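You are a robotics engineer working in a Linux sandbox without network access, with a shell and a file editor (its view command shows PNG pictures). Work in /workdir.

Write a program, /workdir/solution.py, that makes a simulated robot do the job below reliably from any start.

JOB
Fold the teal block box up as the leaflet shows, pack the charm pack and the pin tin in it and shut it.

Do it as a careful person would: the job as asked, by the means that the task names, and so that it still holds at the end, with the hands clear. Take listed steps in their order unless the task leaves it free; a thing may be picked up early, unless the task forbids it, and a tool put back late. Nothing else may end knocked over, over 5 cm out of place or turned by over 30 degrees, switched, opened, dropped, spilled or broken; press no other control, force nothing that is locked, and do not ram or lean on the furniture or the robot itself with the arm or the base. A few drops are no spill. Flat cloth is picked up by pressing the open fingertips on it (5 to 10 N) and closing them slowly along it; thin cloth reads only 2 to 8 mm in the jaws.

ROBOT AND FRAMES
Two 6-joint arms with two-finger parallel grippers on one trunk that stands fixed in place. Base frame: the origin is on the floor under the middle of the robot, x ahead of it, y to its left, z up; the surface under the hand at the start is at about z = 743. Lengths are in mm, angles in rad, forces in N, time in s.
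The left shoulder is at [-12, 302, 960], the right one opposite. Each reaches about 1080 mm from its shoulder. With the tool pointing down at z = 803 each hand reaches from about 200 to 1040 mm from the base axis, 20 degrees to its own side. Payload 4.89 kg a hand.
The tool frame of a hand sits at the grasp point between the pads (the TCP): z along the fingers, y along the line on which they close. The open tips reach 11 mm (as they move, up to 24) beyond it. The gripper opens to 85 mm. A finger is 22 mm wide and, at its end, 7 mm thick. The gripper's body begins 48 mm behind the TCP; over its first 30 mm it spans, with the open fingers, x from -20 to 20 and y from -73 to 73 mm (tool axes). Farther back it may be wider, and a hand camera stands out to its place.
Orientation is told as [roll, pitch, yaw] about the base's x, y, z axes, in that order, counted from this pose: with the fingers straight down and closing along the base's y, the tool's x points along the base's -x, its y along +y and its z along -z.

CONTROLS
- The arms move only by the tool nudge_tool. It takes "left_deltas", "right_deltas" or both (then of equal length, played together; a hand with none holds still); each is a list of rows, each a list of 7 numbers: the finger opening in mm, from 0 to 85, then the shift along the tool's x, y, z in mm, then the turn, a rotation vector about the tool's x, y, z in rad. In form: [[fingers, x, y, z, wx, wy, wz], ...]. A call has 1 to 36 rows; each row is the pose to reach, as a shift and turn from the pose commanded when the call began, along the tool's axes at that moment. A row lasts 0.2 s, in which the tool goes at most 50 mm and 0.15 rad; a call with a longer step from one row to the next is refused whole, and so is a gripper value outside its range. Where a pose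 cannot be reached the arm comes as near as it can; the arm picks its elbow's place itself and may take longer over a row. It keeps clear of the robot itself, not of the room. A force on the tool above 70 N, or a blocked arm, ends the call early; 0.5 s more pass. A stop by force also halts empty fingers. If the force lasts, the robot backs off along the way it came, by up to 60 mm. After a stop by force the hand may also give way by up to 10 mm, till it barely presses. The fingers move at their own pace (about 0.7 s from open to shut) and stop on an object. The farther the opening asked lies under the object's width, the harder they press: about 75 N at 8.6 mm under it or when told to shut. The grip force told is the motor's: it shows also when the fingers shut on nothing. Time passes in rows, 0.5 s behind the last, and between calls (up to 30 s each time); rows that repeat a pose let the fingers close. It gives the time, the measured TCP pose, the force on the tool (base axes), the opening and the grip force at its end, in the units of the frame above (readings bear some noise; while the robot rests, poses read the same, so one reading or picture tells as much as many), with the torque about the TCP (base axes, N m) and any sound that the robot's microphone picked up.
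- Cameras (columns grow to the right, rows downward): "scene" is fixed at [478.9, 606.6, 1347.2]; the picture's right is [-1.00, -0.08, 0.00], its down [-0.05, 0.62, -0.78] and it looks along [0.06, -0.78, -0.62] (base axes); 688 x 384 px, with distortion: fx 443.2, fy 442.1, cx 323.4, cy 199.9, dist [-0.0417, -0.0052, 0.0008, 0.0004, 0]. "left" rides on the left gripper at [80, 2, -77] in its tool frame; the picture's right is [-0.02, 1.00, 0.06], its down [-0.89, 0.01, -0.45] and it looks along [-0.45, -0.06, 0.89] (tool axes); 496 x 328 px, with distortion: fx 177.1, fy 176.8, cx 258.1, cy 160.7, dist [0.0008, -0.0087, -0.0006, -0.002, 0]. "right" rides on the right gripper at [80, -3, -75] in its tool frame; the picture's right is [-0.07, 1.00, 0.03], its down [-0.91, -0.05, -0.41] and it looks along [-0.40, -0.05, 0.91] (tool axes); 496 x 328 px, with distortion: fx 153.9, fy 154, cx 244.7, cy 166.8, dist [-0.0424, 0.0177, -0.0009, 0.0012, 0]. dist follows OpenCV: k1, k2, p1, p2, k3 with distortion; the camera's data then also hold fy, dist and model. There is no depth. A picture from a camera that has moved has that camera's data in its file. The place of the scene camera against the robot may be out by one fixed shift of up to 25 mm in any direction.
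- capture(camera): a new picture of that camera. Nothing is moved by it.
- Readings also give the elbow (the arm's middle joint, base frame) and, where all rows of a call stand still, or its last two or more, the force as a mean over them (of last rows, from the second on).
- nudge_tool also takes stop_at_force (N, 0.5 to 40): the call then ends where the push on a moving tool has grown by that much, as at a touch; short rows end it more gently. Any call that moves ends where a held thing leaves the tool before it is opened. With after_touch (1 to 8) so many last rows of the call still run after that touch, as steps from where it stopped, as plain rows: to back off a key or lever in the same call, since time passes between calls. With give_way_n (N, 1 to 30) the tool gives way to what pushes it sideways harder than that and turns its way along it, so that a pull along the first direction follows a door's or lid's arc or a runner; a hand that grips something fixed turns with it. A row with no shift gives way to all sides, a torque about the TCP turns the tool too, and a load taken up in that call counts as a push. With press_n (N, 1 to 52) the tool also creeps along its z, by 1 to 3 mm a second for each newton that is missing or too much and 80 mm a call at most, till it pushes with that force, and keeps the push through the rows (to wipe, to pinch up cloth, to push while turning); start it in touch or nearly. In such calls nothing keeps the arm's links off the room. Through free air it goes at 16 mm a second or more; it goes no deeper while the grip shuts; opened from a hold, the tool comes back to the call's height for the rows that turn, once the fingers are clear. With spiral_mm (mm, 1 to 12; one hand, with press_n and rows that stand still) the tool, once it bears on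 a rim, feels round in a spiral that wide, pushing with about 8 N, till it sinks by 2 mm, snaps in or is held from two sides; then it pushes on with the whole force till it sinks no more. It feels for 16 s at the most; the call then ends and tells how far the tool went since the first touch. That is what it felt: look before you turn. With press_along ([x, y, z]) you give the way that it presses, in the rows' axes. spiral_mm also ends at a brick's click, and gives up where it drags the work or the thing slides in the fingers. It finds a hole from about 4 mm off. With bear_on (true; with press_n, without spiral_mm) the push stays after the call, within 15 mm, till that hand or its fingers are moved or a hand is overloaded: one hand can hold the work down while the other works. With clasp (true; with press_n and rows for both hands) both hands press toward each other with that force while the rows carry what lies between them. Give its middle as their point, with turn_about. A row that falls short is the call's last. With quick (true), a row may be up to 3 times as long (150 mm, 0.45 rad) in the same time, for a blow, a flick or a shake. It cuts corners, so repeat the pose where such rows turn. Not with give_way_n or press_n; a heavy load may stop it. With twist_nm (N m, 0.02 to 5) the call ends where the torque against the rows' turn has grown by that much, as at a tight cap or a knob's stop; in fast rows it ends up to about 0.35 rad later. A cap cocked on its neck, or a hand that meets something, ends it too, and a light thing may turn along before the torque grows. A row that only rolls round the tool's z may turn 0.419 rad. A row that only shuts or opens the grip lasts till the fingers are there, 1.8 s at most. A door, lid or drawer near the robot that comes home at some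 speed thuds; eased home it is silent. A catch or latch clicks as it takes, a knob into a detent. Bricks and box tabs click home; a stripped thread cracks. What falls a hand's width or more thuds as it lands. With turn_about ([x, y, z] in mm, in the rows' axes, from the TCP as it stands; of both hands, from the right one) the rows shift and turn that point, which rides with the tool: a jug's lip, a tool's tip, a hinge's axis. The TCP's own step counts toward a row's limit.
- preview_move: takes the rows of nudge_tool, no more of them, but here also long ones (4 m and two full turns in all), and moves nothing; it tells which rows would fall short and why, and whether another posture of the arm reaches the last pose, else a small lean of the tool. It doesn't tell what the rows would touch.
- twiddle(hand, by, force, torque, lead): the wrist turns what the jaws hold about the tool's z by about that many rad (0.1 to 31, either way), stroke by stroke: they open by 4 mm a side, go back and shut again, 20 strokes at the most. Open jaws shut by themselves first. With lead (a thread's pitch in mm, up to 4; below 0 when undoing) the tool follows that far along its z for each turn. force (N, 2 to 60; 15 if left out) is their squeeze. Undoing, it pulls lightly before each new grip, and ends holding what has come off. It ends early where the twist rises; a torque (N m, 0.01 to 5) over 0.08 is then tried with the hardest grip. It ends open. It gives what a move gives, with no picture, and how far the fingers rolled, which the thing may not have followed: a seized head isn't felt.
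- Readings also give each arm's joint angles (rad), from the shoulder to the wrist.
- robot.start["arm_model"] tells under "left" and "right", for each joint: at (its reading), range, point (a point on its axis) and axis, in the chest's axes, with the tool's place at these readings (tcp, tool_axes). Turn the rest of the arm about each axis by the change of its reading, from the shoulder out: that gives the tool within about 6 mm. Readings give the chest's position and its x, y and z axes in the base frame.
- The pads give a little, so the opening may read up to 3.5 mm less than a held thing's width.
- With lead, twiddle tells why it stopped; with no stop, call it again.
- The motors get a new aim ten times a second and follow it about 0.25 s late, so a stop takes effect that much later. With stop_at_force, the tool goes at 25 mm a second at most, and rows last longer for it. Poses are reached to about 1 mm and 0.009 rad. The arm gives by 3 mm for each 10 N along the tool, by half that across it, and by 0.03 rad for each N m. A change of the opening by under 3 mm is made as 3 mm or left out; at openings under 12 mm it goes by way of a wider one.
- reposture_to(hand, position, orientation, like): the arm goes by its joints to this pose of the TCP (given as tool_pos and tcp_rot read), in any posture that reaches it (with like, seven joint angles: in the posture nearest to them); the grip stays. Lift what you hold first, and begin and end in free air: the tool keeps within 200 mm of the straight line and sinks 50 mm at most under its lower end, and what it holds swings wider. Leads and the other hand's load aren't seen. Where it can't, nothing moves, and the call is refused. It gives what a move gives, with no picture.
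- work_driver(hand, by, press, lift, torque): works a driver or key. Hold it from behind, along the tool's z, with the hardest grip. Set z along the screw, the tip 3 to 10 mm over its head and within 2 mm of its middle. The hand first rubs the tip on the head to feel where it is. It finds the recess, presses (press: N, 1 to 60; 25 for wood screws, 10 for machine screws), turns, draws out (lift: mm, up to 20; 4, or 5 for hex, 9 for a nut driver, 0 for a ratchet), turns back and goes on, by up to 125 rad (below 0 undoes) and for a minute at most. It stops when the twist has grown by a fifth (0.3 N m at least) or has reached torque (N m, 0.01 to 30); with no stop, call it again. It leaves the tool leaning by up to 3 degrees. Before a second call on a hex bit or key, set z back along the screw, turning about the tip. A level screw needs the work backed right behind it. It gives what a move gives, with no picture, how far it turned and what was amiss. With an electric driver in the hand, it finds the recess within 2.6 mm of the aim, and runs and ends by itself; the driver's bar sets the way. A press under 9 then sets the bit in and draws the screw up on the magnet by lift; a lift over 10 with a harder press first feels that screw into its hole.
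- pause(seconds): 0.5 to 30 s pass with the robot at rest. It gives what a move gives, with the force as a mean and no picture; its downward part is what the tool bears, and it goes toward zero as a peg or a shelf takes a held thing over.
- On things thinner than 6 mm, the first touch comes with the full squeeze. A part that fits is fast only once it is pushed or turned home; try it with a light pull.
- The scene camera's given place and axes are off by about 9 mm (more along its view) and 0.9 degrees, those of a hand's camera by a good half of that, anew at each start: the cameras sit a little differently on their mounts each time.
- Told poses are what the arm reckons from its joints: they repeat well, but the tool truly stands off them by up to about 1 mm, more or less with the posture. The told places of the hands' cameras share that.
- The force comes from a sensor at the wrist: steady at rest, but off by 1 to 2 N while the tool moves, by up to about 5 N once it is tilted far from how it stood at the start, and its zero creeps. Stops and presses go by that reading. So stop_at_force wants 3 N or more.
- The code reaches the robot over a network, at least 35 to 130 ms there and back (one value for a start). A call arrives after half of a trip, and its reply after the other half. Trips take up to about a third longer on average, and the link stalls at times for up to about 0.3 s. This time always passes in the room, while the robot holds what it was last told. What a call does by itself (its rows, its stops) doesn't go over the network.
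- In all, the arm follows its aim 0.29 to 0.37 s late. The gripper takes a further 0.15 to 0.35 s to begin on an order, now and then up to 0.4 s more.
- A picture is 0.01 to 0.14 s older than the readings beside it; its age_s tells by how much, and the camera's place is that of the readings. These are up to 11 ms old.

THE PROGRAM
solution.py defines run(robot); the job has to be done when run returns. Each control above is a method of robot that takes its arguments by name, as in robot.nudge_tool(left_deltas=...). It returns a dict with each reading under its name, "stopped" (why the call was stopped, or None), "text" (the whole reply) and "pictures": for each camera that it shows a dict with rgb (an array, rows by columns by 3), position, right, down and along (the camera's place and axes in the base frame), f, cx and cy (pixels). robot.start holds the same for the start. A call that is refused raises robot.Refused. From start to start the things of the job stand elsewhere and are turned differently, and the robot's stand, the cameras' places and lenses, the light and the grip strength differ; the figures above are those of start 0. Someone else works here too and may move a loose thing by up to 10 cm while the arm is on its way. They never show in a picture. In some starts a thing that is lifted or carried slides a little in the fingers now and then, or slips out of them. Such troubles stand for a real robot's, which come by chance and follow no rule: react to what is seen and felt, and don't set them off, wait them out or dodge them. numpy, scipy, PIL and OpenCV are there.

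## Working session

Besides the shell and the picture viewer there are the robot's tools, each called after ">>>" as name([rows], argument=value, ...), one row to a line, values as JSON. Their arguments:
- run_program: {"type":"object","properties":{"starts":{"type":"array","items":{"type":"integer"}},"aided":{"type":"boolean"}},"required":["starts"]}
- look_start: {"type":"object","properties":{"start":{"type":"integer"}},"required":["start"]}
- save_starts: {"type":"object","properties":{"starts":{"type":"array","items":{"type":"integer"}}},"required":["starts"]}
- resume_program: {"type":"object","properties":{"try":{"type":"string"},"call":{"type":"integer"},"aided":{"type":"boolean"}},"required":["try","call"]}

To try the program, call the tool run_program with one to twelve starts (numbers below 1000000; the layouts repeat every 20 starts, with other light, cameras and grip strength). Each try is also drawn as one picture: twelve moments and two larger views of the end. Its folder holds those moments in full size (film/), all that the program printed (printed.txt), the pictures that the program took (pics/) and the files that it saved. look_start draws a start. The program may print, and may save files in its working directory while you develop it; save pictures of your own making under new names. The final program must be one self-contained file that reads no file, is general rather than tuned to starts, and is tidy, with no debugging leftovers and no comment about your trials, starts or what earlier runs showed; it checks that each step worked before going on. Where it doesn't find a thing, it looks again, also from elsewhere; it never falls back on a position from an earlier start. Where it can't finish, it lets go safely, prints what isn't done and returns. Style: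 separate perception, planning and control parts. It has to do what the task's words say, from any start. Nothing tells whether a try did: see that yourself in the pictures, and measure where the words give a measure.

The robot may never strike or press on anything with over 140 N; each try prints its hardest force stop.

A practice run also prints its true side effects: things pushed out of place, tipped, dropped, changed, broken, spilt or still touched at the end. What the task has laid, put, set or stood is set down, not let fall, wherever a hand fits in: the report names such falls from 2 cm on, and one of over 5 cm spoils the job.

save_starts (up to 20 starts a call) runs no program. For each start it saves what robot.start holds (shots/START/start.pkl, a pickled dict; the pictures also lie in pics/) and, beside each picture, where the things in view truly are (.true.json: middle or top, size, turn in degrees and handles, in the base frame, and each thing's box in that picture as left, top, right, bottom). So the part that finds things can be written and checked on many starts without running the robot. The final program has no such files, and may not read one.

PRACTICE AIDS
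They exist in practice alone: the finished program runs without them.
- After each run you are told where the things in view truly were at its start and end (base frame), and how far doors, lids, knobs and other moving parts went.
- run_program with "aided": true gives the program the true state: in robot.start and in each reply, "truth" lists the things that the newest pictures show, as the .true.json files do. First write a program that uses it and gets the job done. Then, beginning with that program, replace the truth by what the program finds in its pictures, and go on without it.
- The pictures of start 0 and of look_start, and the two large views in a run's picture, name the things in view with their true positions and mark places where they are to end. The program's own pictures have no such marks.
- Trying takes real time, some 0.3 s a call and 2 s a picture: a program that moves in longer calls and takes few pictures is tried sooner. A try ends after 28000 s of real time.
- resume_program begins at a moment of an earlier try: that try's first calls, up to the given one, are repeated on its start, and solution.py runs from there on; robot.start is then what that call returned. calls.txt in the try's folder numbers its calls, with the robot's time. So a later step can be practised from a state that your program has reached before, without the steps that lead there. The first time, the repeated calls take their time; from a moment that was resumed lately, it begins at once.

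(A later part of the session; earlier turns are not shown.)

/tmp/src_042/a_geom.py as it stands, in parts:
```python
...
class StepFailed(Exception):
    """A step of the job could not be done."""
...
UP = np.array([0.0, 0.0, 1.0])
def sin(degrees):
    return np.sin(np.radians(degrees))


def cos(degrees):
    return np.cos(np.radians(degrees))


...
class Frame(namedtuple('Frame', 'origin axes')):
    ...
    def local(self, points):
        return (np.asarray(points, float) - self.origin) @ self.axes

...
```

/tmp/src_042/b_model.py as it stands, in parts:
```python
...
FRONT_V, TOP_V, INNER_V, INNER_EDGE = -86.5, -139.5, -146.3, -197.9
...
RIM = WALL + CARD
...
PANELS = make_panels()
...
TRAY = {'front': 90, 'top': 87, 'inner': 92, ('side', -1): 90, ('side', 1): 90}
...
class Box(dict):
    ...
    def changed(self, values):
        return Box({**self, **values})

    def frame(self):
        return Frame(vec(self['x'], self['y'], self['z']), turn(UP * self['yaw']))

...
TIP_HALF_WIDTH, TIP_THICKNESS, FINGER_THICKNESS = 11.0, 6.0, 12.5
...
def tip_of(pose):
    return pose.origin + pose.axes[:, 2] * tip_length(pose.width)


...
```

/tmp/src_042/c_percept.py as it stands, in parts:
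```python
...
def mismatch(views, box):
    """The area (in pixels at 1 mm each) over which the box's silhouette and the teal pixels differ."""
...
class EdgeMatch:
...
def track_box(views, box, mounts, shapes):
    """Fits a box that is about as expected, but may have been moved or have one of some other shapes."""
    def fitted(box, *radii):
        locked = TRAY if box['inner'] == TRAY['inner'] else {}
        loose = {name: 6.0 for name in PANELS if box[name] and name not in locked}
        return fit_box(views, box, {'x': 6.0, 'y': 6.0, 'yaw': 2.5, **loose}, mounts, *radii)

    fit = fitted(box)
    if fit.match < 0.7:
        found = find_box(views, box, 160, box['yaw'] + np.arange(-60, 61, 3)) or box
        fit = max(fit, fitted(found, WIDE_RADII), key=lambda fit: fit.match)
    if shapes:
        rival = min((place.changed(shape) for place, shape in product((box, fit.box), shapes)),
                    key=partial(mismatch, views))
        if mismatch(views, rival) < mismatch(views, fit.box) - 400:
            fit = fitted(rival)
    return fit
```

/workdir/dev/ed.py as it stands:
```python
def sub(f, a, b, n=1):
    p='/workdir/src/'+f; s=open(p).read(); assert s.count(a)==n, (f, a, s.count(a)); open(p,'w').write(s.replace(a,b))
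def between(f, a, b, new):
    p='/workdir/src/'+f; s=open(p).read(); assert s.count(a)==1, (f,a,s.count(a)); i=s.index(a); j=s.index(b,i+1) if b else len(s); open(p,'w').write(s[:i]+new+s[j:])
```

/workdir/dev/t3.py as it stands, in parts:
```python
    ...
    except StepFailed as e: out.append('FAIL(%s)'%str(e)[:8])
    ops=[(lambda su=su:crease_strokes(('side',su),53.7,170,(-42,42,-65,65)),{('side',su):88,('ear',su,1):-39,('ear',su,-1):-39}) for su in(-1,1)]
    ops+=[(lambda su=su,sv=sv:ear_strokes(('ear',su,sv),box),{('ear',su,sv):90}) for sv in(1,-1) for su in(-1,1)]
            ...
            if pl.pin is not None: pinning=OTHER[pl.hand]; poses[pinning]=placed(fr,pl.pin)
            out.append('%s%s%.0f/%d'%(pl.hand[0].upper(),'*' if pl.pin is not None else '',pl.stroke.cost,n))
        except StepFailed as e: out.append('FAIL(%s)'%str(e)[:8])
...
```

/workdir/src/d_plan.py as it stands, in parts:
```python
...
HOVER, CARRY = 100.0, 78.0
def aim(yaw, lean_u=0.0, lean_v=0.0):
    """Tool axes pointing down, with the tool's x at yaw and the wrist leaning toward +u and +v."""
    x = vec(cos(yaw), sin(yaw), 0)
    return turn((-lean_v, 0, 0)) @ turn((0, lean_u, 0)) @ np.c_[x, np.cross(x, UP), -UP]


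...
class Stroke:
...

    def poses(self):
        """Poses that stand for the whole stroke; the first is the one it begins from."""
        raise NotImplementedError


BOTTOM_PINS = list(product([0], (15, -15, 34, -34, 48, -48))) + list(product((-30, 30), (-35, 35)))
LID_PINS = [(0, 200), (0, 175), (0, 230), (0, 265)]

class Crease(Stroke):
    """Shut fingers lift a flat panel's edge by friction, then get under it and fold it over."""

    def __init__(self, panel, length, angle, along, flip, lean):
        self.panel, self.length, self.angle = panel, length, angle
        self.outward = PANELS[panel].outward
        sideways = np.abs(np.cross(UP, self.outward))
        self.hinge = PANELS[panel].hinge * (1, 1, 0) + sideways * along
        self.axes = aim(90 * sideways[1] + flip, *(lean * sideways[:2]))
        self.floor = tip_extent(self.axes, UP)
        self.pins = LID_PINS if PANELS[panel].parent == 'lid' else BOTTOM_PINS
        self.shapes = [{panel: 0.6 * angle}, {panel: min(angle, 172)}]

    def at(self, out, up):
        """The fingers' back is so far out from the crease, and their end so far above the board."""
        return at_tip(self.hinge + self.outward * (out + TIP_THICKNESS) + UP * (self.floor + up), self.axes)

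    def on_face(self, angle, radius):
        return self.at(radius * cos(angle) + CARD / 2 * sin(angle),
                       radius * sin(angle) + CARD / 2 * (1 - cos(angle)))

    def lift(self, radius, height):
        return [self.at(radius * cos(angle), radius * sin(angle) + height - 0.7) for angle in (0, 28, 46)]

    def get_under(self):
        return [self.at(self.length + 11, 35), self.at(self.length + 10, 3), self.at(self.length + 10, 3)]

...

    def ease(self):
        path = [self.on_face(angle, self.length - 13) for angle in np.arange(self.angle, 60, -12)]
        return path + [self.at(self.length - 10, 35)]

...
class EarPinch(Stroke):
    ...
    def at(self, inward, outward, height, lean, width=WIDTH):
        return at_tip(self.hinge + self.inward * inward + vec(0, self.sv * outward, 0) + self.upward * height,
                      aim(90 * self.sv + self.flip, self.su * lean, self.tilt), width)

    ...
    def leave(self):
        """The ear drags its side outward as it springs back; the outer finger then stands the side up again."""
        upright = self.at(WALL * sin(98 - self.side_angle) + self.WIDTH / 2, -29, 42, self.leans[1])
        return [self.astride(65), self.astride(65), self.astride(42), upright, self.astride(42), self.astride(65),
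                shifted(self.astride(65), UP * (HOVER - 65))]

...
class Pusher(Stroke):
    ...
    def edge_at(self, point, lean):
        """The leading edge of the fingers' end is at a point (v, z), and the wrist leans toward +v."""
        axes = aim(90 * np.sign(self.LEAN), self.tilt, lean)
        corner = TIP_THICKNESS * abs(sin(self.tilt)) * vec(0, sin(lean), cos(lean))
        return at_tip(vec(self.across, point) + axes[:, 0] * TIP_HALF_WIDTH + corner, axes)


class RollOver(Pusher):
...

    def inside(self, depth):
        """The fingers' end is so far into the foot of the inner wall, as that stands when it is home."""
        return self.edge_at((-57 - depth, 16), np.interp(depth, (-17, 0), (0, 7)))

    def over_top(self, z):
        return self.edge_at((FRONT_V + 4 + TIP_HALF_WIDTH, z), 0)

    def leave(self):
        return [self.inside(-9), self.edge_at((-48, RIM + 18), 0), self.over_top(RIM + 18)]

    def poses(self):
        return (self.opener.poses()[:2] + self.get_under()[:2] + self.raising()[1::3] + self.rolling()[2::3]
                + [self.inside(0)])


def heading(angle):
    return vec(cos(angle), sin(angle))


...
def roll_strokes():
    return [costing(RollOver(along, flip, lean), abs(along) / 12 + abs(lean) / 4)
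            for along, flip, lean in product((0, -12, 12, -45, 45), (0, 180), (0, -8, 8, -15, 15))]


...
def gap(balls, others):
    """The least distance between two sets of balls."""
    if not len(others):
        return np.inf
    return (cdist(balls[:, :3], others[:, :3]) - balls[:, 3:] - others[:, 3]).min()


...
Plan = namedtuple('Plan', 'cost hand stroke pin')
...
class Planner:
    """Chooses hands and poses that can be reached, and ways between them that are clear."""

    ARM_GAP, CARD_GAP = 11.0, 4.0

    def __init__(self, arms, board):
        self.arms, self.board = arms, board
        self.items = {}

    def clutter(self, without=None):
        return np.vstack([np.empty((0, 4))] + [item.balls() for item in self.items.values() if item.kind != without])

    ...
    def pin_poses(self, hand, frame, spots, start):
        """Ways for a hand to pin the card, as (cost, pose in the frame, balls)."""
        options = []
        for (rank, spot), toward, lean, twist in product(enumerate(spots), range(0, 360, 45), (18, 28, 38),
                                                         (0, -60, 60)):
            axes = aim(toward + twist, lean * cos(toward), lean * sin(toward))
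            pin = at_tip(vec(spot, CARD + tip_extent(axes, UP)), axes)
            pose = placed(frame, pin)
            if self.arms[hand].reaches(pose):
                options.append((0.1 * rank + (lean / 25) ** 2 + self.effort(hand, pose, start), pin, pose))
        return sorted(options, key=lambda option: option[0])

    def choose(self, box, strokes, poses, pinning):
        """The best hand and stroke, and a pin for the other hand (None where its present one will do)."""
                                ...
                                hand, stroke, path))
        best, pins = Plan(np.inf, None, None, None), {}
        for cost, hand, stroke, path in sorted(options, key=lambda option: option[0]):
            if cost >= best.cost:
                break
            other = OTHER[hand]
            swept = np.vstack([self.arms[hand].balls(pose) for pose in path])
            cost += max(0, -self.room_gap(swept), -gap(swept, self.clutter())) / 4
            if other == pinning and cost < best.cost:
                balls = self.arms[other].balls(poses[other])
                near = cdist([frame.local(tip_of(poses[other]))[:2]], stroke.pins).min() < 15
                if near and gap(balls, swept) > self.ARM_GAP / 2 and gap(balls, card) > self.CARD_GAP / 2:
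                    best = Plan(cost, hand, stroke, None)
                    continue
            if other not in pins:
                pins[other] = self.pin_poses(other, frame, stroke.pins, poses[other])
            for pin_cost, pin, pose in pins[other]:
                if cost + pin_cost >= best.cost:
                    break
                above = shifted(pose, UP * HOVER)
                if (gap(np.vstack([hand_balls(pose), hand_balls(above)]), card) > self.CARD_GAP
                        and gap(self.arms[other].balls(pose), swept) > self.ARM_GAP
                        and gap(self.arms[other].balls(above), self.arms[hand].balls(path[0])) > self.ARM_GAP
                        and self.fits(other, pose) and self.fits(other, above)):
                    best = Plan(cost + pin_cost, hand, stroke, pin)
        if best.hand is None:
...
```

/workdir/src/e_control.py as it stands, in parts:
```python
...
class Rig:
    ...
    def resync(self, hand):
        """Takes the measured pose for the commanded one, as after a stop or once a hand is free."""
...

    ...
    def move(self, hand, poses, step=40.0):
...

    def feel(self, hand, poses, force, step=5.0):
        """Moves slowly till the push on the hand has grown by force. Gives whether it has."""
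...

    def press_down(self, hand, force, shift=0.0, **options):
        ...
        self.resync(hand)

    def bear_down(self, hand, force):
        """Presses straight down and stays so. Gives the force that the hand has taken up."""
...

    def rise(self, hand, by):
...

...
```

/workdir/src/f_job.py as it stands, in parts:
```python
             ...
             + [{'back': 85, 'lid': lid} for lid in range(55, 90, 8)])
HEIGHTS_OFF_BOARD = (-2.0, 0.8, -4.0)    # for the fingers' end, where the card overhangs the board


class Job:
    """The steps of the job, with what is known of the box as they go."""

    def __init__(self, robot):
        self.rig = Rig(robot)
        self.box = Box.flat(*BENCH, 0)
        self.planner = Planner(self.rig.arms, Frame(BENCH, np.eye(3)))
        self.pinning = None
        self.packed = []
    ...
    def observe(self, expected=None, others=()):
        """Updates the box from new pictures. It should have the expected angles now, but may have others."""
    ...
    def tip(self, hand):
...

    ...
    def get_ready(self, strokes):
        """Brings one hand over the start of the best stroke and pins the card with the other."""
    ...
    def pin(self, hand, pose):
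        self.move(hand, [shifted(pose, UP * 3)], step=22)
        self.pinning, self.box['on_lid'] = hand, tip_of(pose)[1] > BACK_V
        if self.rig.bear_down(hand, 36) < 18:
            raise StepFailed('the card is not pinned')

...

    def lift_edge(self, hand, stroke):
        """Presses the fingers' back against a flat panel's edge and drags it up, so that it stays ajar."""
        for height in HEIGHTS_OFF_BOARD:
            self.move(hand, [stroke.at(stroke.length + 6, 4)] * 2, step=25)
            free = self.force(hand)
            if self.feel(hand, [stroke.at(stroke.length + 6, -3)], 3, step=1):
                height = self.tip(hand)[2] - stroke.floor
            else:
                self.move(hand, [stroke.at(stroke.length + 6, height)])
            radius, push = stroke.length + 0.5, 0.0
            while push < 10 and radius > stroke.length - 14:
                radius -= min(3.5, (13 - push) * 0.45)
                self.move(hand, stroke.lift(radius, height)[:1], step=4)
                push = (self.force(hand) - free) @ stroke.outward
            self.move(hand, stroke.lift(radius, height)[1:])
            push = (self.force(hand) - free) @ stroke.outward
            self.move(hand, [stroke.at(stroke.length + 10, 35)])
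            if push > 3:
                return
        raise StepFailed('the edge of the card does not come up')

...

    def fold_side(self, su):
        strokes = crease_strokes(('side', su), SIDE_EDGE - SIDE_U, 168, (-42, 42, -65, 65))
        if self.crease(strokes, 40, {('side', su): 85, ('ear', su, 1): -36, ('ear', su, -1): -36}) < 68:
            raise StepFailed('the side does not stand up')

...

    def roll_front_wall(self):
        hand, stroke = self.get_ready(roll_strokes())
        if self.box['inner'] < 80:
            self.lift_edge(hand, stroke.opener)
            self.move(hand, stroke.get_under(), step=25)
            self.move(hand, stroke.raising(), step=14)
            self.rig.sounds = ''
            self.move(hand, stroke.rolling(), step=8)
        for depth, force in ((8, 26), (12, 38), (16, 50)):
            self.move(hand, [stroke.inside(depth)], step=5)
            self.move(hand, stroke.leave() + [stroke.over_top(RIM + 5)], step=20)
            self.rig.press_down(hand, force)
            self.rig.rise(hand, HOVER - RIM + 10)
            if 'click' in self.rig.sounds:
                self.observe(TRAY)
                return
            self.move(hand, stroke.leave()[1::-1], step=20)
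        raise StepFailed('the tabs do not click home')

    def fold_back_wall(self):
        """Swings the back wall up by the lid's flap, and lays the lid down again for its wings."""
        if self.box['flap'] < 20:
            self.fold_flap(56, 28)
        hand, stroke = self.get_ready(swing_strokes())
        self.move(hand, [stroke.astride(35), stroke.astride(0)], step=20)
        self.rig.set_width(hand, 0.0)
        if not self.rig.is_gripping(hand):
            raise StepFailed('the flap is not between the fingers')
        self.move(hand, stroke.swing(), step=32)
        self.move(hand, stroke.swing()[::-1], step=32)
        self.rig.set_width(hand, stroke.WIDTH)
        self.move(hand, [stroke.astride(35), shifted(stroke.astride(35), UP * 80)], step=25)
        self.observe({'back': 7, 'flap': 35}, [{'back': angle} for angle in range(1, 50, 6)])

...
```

View /tmp/z.png

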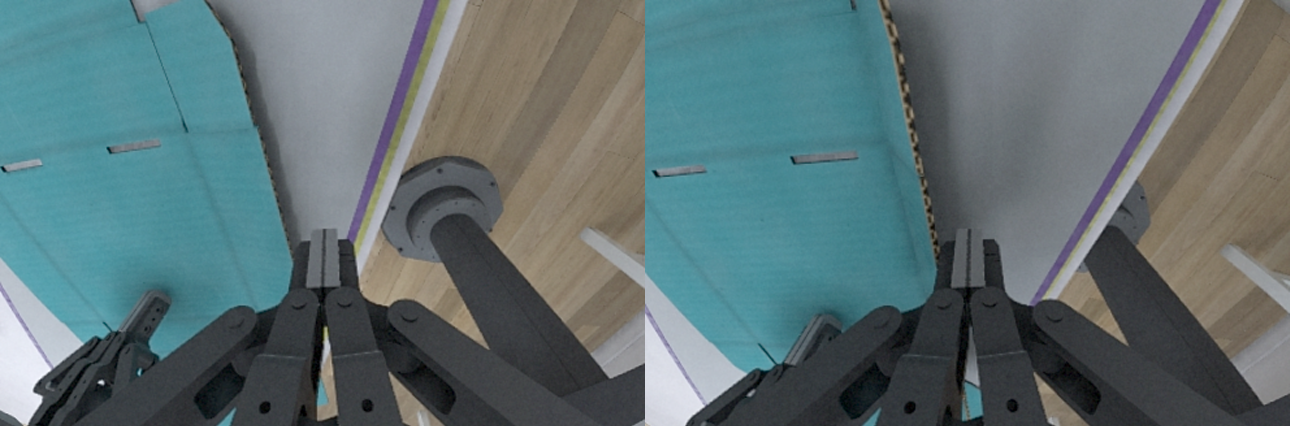

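```bash
cd /workdir && python3 - <<'E'
import sys; sys.path.insert(0,'dev')
from ed import *
M,P,L,C,J='b_model.py','c_percept.py','d_plan.py','e_control.py','f_job.py'
between(P,"    if shapes:\n        rival",None,'''    if shapes:
        places = (box, fit.box)
        rival = min((place.changed(shape) for place, shape in product(places, shapes)), key=partial(mismatch, views))
        if mismatch(views, rival) < min(mismatch(views, place) for place in places) - 400:
            fit = fitted(rival)
    return fit


''')
sub(L,"""    def poses(self):
        \"\"\"Poses that stand""","""    def lever(self, pin):
        \"\"\"How far the line of the stroke's hardest push passes from a pin.\"\"\"
        return 0.0

    def poses(self):
        \"\"\"Poses that stand""")
between(L,"BOTTOM_PINS = ","class Crease",'''BOTTOM_PINS = list(product([0], (15, -15, 34, -34, 48, -48))) + list(product((-30, 30), (0, -35, 35)))
LID_PINS = list(product([0], (200, 175, 230, 265))) + list(product((-30, 30), (215, 250)))


''')
between(L,"        sideways = np.abs(np.cross(UP, self.outward))","        self.floor =",'''        self.sideways = np.abs(np.cross(UP, self.outward))
        self.hinge = PANELS[panel].hinge * (1, 1, 0) + self.sideways * along
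        self.axes = aim(90 * self.sideways[1] + flip, *(lean * self.sideways[:2]))
''')
between(L,"    def lift(self, radius","    def ease(",'''    def lever(self, pin):
        return abs((pin - self.hinge) @ self.sideways)

    def lifting(self, height, angle, depth):
        """The very end of the fingers aims so deep into the panel's edge."""
        radius = self.length - depth
        return self.at(radius * cos(angle), radius * sin(angle) + height - 0.7)

    def carrying(self, angle, depth):
        """The thick part of the fingers aims so deep into the panel's edge."""
        return self.at(self.length * cos(angle) + FINGER_THICKNESS - TIP_THICKNESS - depth,
                       max(3, self.length * sin(angle) - 13))

    def fold(self, first, depth):
        """The edge rides on the fingers' back till the panel's face meets their end."""
        path = [self.carrying(angle, depth) for angle in np.linspace(first, 56, 4)[1:]]
        return path + [self.on_face(angle, self.length - 9) for angle in np.arange(self.angle, 70, -10)[::-1]]

''')
between(L,"    def get_under(self):\n        return [self.edge_at((INNER_EDGE - 12","    def inside(",'''    def lever(self, pin):
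        return self.opener.lever(pin)

    def get_under(self):
        return [self.edge_at((INNER_EDGE - 12, z), -12) for z in (35, 6, 6)]

    def raising(self, sprung=False):
        """A flat wall is pushed just beyond its top; one that has sprung open again, just short of it."""
        if sprung:
            return [self.edge_at(point, self.LEAN) for point in ((-150, 20), (-125, 32), (-103, 46), (-86, 50), (-83, 58))]
        points = (-187, 14), (-179, 26), (-163, 40), (-142, 52), (-124, 66), (-100, 74), (-82, 74), (-74, 68)
        return [self.edge_at((INNER_EDGE + 3, 7), -14)] + [self.edge_at(point, self.LEAN) for point in points]

    def flattening(self):
        return [self.edge_at((-71, z), lean) for z, lean in ((62, self.LEAN), (55, -10), (48, 0), (48, 0))]

    def rolling(self):
        path = [self.edge_at(point, 0) for point in ((-58, 51), (-46, 48), (-44, 37), (-38, 25))]
        return path + [self.inside(-17), self.inside(0)]

''')
between(L,"        return (self.opener.poses()[:2]","def heading",'''        return self.opener.poses()[:2] + self.get_under()[:2] + self.raising()[1::3] + self.rolling()[1::2]


''')
sub(L,"""            for pin_cost, pin, pose in pins[other]:
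""","""            for pin_cost, pin, pose in sorted(((pin_cost + (stroke.lever(tip_of(pin)) / self.LEVER) ** 2, pin, pose)
                                               for pin_cost, pin, pose in pins[other]), key=lambda option: option[0]):
""")
between(L,"            if other == pinning and cost < best.cost:","            if other not in pins:",'''            spot = frame.local(tip_of(poses[other]))
            if other == pinning and cdist([spot[:2]], stroke.pins).min() < 15:
                balls = self.arms[other].balls(poses[other])
                if gap(balls, swept) > self.ARM_GAP / 2 and gap(balls, card) > self.CARD_GAP / 2:
                    best = min(best, Plan(cost + (stroke.lever(spot) / self.LEVER) ** 2, hand, stroke, None),
                               key=lambda plan: plan.cost)
''')
sub(L,"        return sorted(options, key=lambda option: option[0])\n\n    def choose(","        return options\n\n    def choose(")
sub(L,"ARM_GAP, CARD_GAP = 11.0, 4.0","ARM_GAP, CARD_GAP, LEVER = 11.0, 4.0, 35.0")
sub(J,"(-42, 42, -65, 65)","(0, -22, 22, -42, 42, -65, 65)"); sub(J,"bear_down(hand, 36)","bear_down(hand, 44)")
between(J,"    def lift_edge(","    def fold_side(",'''    def press_on_edge(self, hand, stroke, pose_at, force):
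        """Moves the fingers' back against a panel's edge till it pushes back. Gives how deep they then aim."""
        free, depth, push = self.force(hand), -1.5, 0.0
        while push < force - 2 and depth < force * 0.7:
            depth += min(4, (force - push) * 0.35)
            self.move(hand, [pose_at(depth)], step=4)
            push = (self.force(hand) - free) @ stroke.outward
        return depth

    def lift_edge(self, hand, stroke):
        """Drags a flat panel's edge up by friction, so that it stays ajar."""
        for force, height in LIFTS:
            self.move(hand, [stroke.at(stroke.length + 6, 4)] * 2, step=25)
            free = self.force(hand)
            if self.feel(hand, [stroke.at(stroke.length + 6, -3.5)], 3, step=1):
                height = self.tip(hand)[2] - stroke.floor
            else:
                self.move(hand, [stroke.at(stroke.length + 6, height)])
            depth = self.press_on_edge(hand, stroke, partial(stroke.lifting, height, 0), force)
            self.move(hand, [stroke.lifting(height, 28, depth), stroke.lifting(height, 46, depth - 1)])
            push = (self.force(hand) - free) @ stroke.outward
            self.move(hand, [stroke.at(stroke.length + 11, 35)])
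            if push > 3:
                return
            self.move(hand, stroke.poses()[:1])
            self.observe()
        raise StepFailed('the edge of the card does not come up')

    def crease(self, strokes, force, expected):
        """Folds a panel over and lets it spring back. Gives the angle at which it rests."""
        hand, stroke = self.get_ready(strokes)
        before = {name: self.box[name] for name in expected}
        if self.box[stroke.panel] < 18:
            self.lift_edge(hand, stroke)
        first = np.clip(self.box[stroke.panel], 16, 50)
        self.move(hand, [stroke.at(stroke.length + 11, 35)] + [stroke.carrying(first, -6)] * 2, step=25)
        depth = self.press_on_edge(hand, stroke, partial(stroke.carrying, first), 13)
        self.move(hand, stroke.fold(first, depth), step=12)
        if force:
            self.rig.press_down(hand, force)
        self.move(hand, stroke.ease() + stroke.poses()[:1] * 2)
        self.rig.resync(hand)
        self.observe(expected, [{**before, stroke.panel: angle} for angle in range(0, 70, 10)])
        return self.box[stroke.panel]

''')
between(J,"HEIGHTS_OFF_BOARD = ","class Job",'''SPRUNG_WALL = {'front': 45, 'top': 45, 'inner': 55}
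LIFTS = ((15, -2.0), (19, 0.8), (23, -4.0))    # the push, and the fingers' height where the card overhangs the board


''')
between(J,"    def roll_front_wall(","    def fold_back_wall(",'''    def roll_front_wall(self):
        hand, stroke = self.get_ready(roll_strokes())
        if self.box['front'] < 20:
            self.lift_edge(hand, stroke.opener)
        if self.box['front'] < 80:
            self.move(hand, stroke.get_under(), step=25)
            self.move(hand, stroke.raising(sprung=self.box['front'] > 20), step=14)
            self.box, self.rig.sounds = self.box.changed(SPRUNG_WALL), ''
            self.move(hand, stroke.flattening(), step=6)
            self.move(hand, stroke.rolling(), step=8)
        else:
            self.move(hand, [stroke.over_top(HOVER)] + stroke.leave()[::-1], step=20)
        for depth, force in ((8, 26), (12, 38), (16, 50)):
            self.move(hand, [stroke.inside(depth)], step=5)
            self.move(hand, stroke.leave() + [stroke.over_top(RIM + 5)], step=20)
            self.rig.press_down(hand, force)
            standing = self.tip(hand)[2] > RIM - 4
            self.rig.rise(hand, HOVER + 10 - self.tip(hand)[2])
            if not standing:
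                self.observe(SPRUNG_WALL, [dict.fromkeys(SPRUNG_WALL, 0)])
                raise StepFailed('the front wall does not stay up')
            if 'click' in self.rig.sounds:
                self.observe(TRAY)
                return
            self.box = self.box.changed(TRAY)
            self.move(hand, stroke.leave()[::-1], step=20)
        raise StepFailed('the tabs do not click home')

''')
s=open('dev/t3.py').read().replace("(-42,42,-65,65)","(0,-22,22,-42,42,-65,65)").replace("pl.stroke.cost,n))","pl.stroke.cost,n)+('(%d)'%pl.stroke.lever(fr.local(tip_of(poses[pinning]))) if pl.stroke.lever(fr.local(tip_of(poses[pinning])))>20 else ''))")
open('dev/t3.py','w').write(s)
E
python3 dev/t3.py | sed 's/ lean/ l/g; s/\. / /g; s/\.\]/]/g; s/  */ /g' | sed -E 's#/[0-9]+##g; s/\|.*\|//; s/ [0-9]+ 24//' | cut -c1-100; python3 dev/build.py
```

```text
0 R*0 L*0(34) L*0 L*0 R*0 R*0 R*0 L*0 L*0 L*0 L*0(40) L*0  l 0 0 0 2.6s 1.1s
1 R*0 L*0(35) L*0 L*0 R*0 R*0 R*0 L*0 L*0 L*0 R*0(35) L*0  l 0 0 0 2.6s 1.1s
2 R*0 L*0(35) L*0 L*0 R*0 R*0 R*0 L*0 L*0 R*0 L*0(55) L0  l 0 0 0 2.0s 1.2s
3 R*0 L*0(35) L*0 L0 R*0 L*0 R*0 L*0 L*0 R*3 L*0(55) L0  l 0 0 -15 1.5s 0.9s
4 R*0 L*0(34) L*0 L*0 R*0 R*2 R*0 L*0 L*1 R*0 L*0(55) L0  l 0 0 0 1.3s 0.9s
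5 R*0(34) L*1(31) L*0 L*1 R*0 R*2 R*0 L*0 L*1 R*0 L*0(55) L0  l 0 0 0 1.5s 1.0s
6 R*0 L*0(34) L*0 L*0 R*0 L*1 R*0 L*0 L*0 R*0 L*0(39) L*0  l 0 0 -15 1.3s 0.9s
7 R*0 L*0(34) L*0 L0 R*0 L*0 R*8 L*0 L*1 R*0 L*0 L*0  l 0 15 -28 1.2s 0.8s
8 L*0 R*0(33) L*0 R*0 L*0 L*0 L*0 R*0 R*1 L*0 R*0(40) R*0  r 0 0 0 2.7s 0.9s
9 R*0 L*0(34) L*0 L*0 R*0 R*0 R*0 L*0 L*1 L*0 R*0(35) L*0(34)  l 0 28 0 2.6s 1.3s
10 R*0 L*0(35) L*0 L0 R*0 L*1 R*2 L*0 L*0 R*0 L*3 L*0  l 0 0 -15 1.4s 1.0s
11 L*0 R*0(34) L*0 L*0 R*0 R*0 R*0 L*0 L*0 L*0 L*3(40) L0  l 0 0 0 2.7s 1.5s
12 R*0 L*0(34) L*0 L*0 R*1 R*0 R*0 L*0 L*1 L*0 R*0(35) L*0  l 0 15 0 2.7s 1.4s
13 R*0 L*0(35) L*0 L0 R*0 L*2 R*0 L*0 L*0 R*0 L*3 L*0  l 0 0 -15 1.3s 0.8s
14 R*0 L*0(34) L*0 L*0 R*0 R*0 R*0 L*0 L*0 L*0 R*0 L*0  l 0 0 0 2.7s 1.4s
15 R*0 R*0(34) L*1 L*0 R*0 R*0 R*0 L*0 L*0 R*3 L*0(55) L0  l 0 0 0 2.7s 1.5s
16 R*0 L*0(35) L*0 L0 R*0 L*2 R*8 L*0 L*1 R*0 L*0 L*0  l 0 15 -28 1.6s 1.0s
17 R*0 L*0(34) L*0 L*0 R*0 R*2 R*0 L*0 L*0 R*0 L*0(55) L0  l 0 0 0 1.4s 1.1s
18 R*0 R*0(35) L*0 L*0 R*0 R*0 R*0 L*0 L*0 R*0 R*0 L*0  l 0 15 0 2.3s 1.3s
19 R*0 L*1(26) L*0 L*1 R*0 R*1 R*0 L*0 L*0 R*3 L*0(55) L0  l 0 0 0 1.4s 1.1s
```

```bash
cd /workdir && wc -l src/*.py
```

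```text
   77 src/a_geom.py
  235 src/b_model.py
  296 src/c_percept.py
  577 src/d_plan.py
  115 src/e_control.py
  388 src/f_job.py
 1688 total
```

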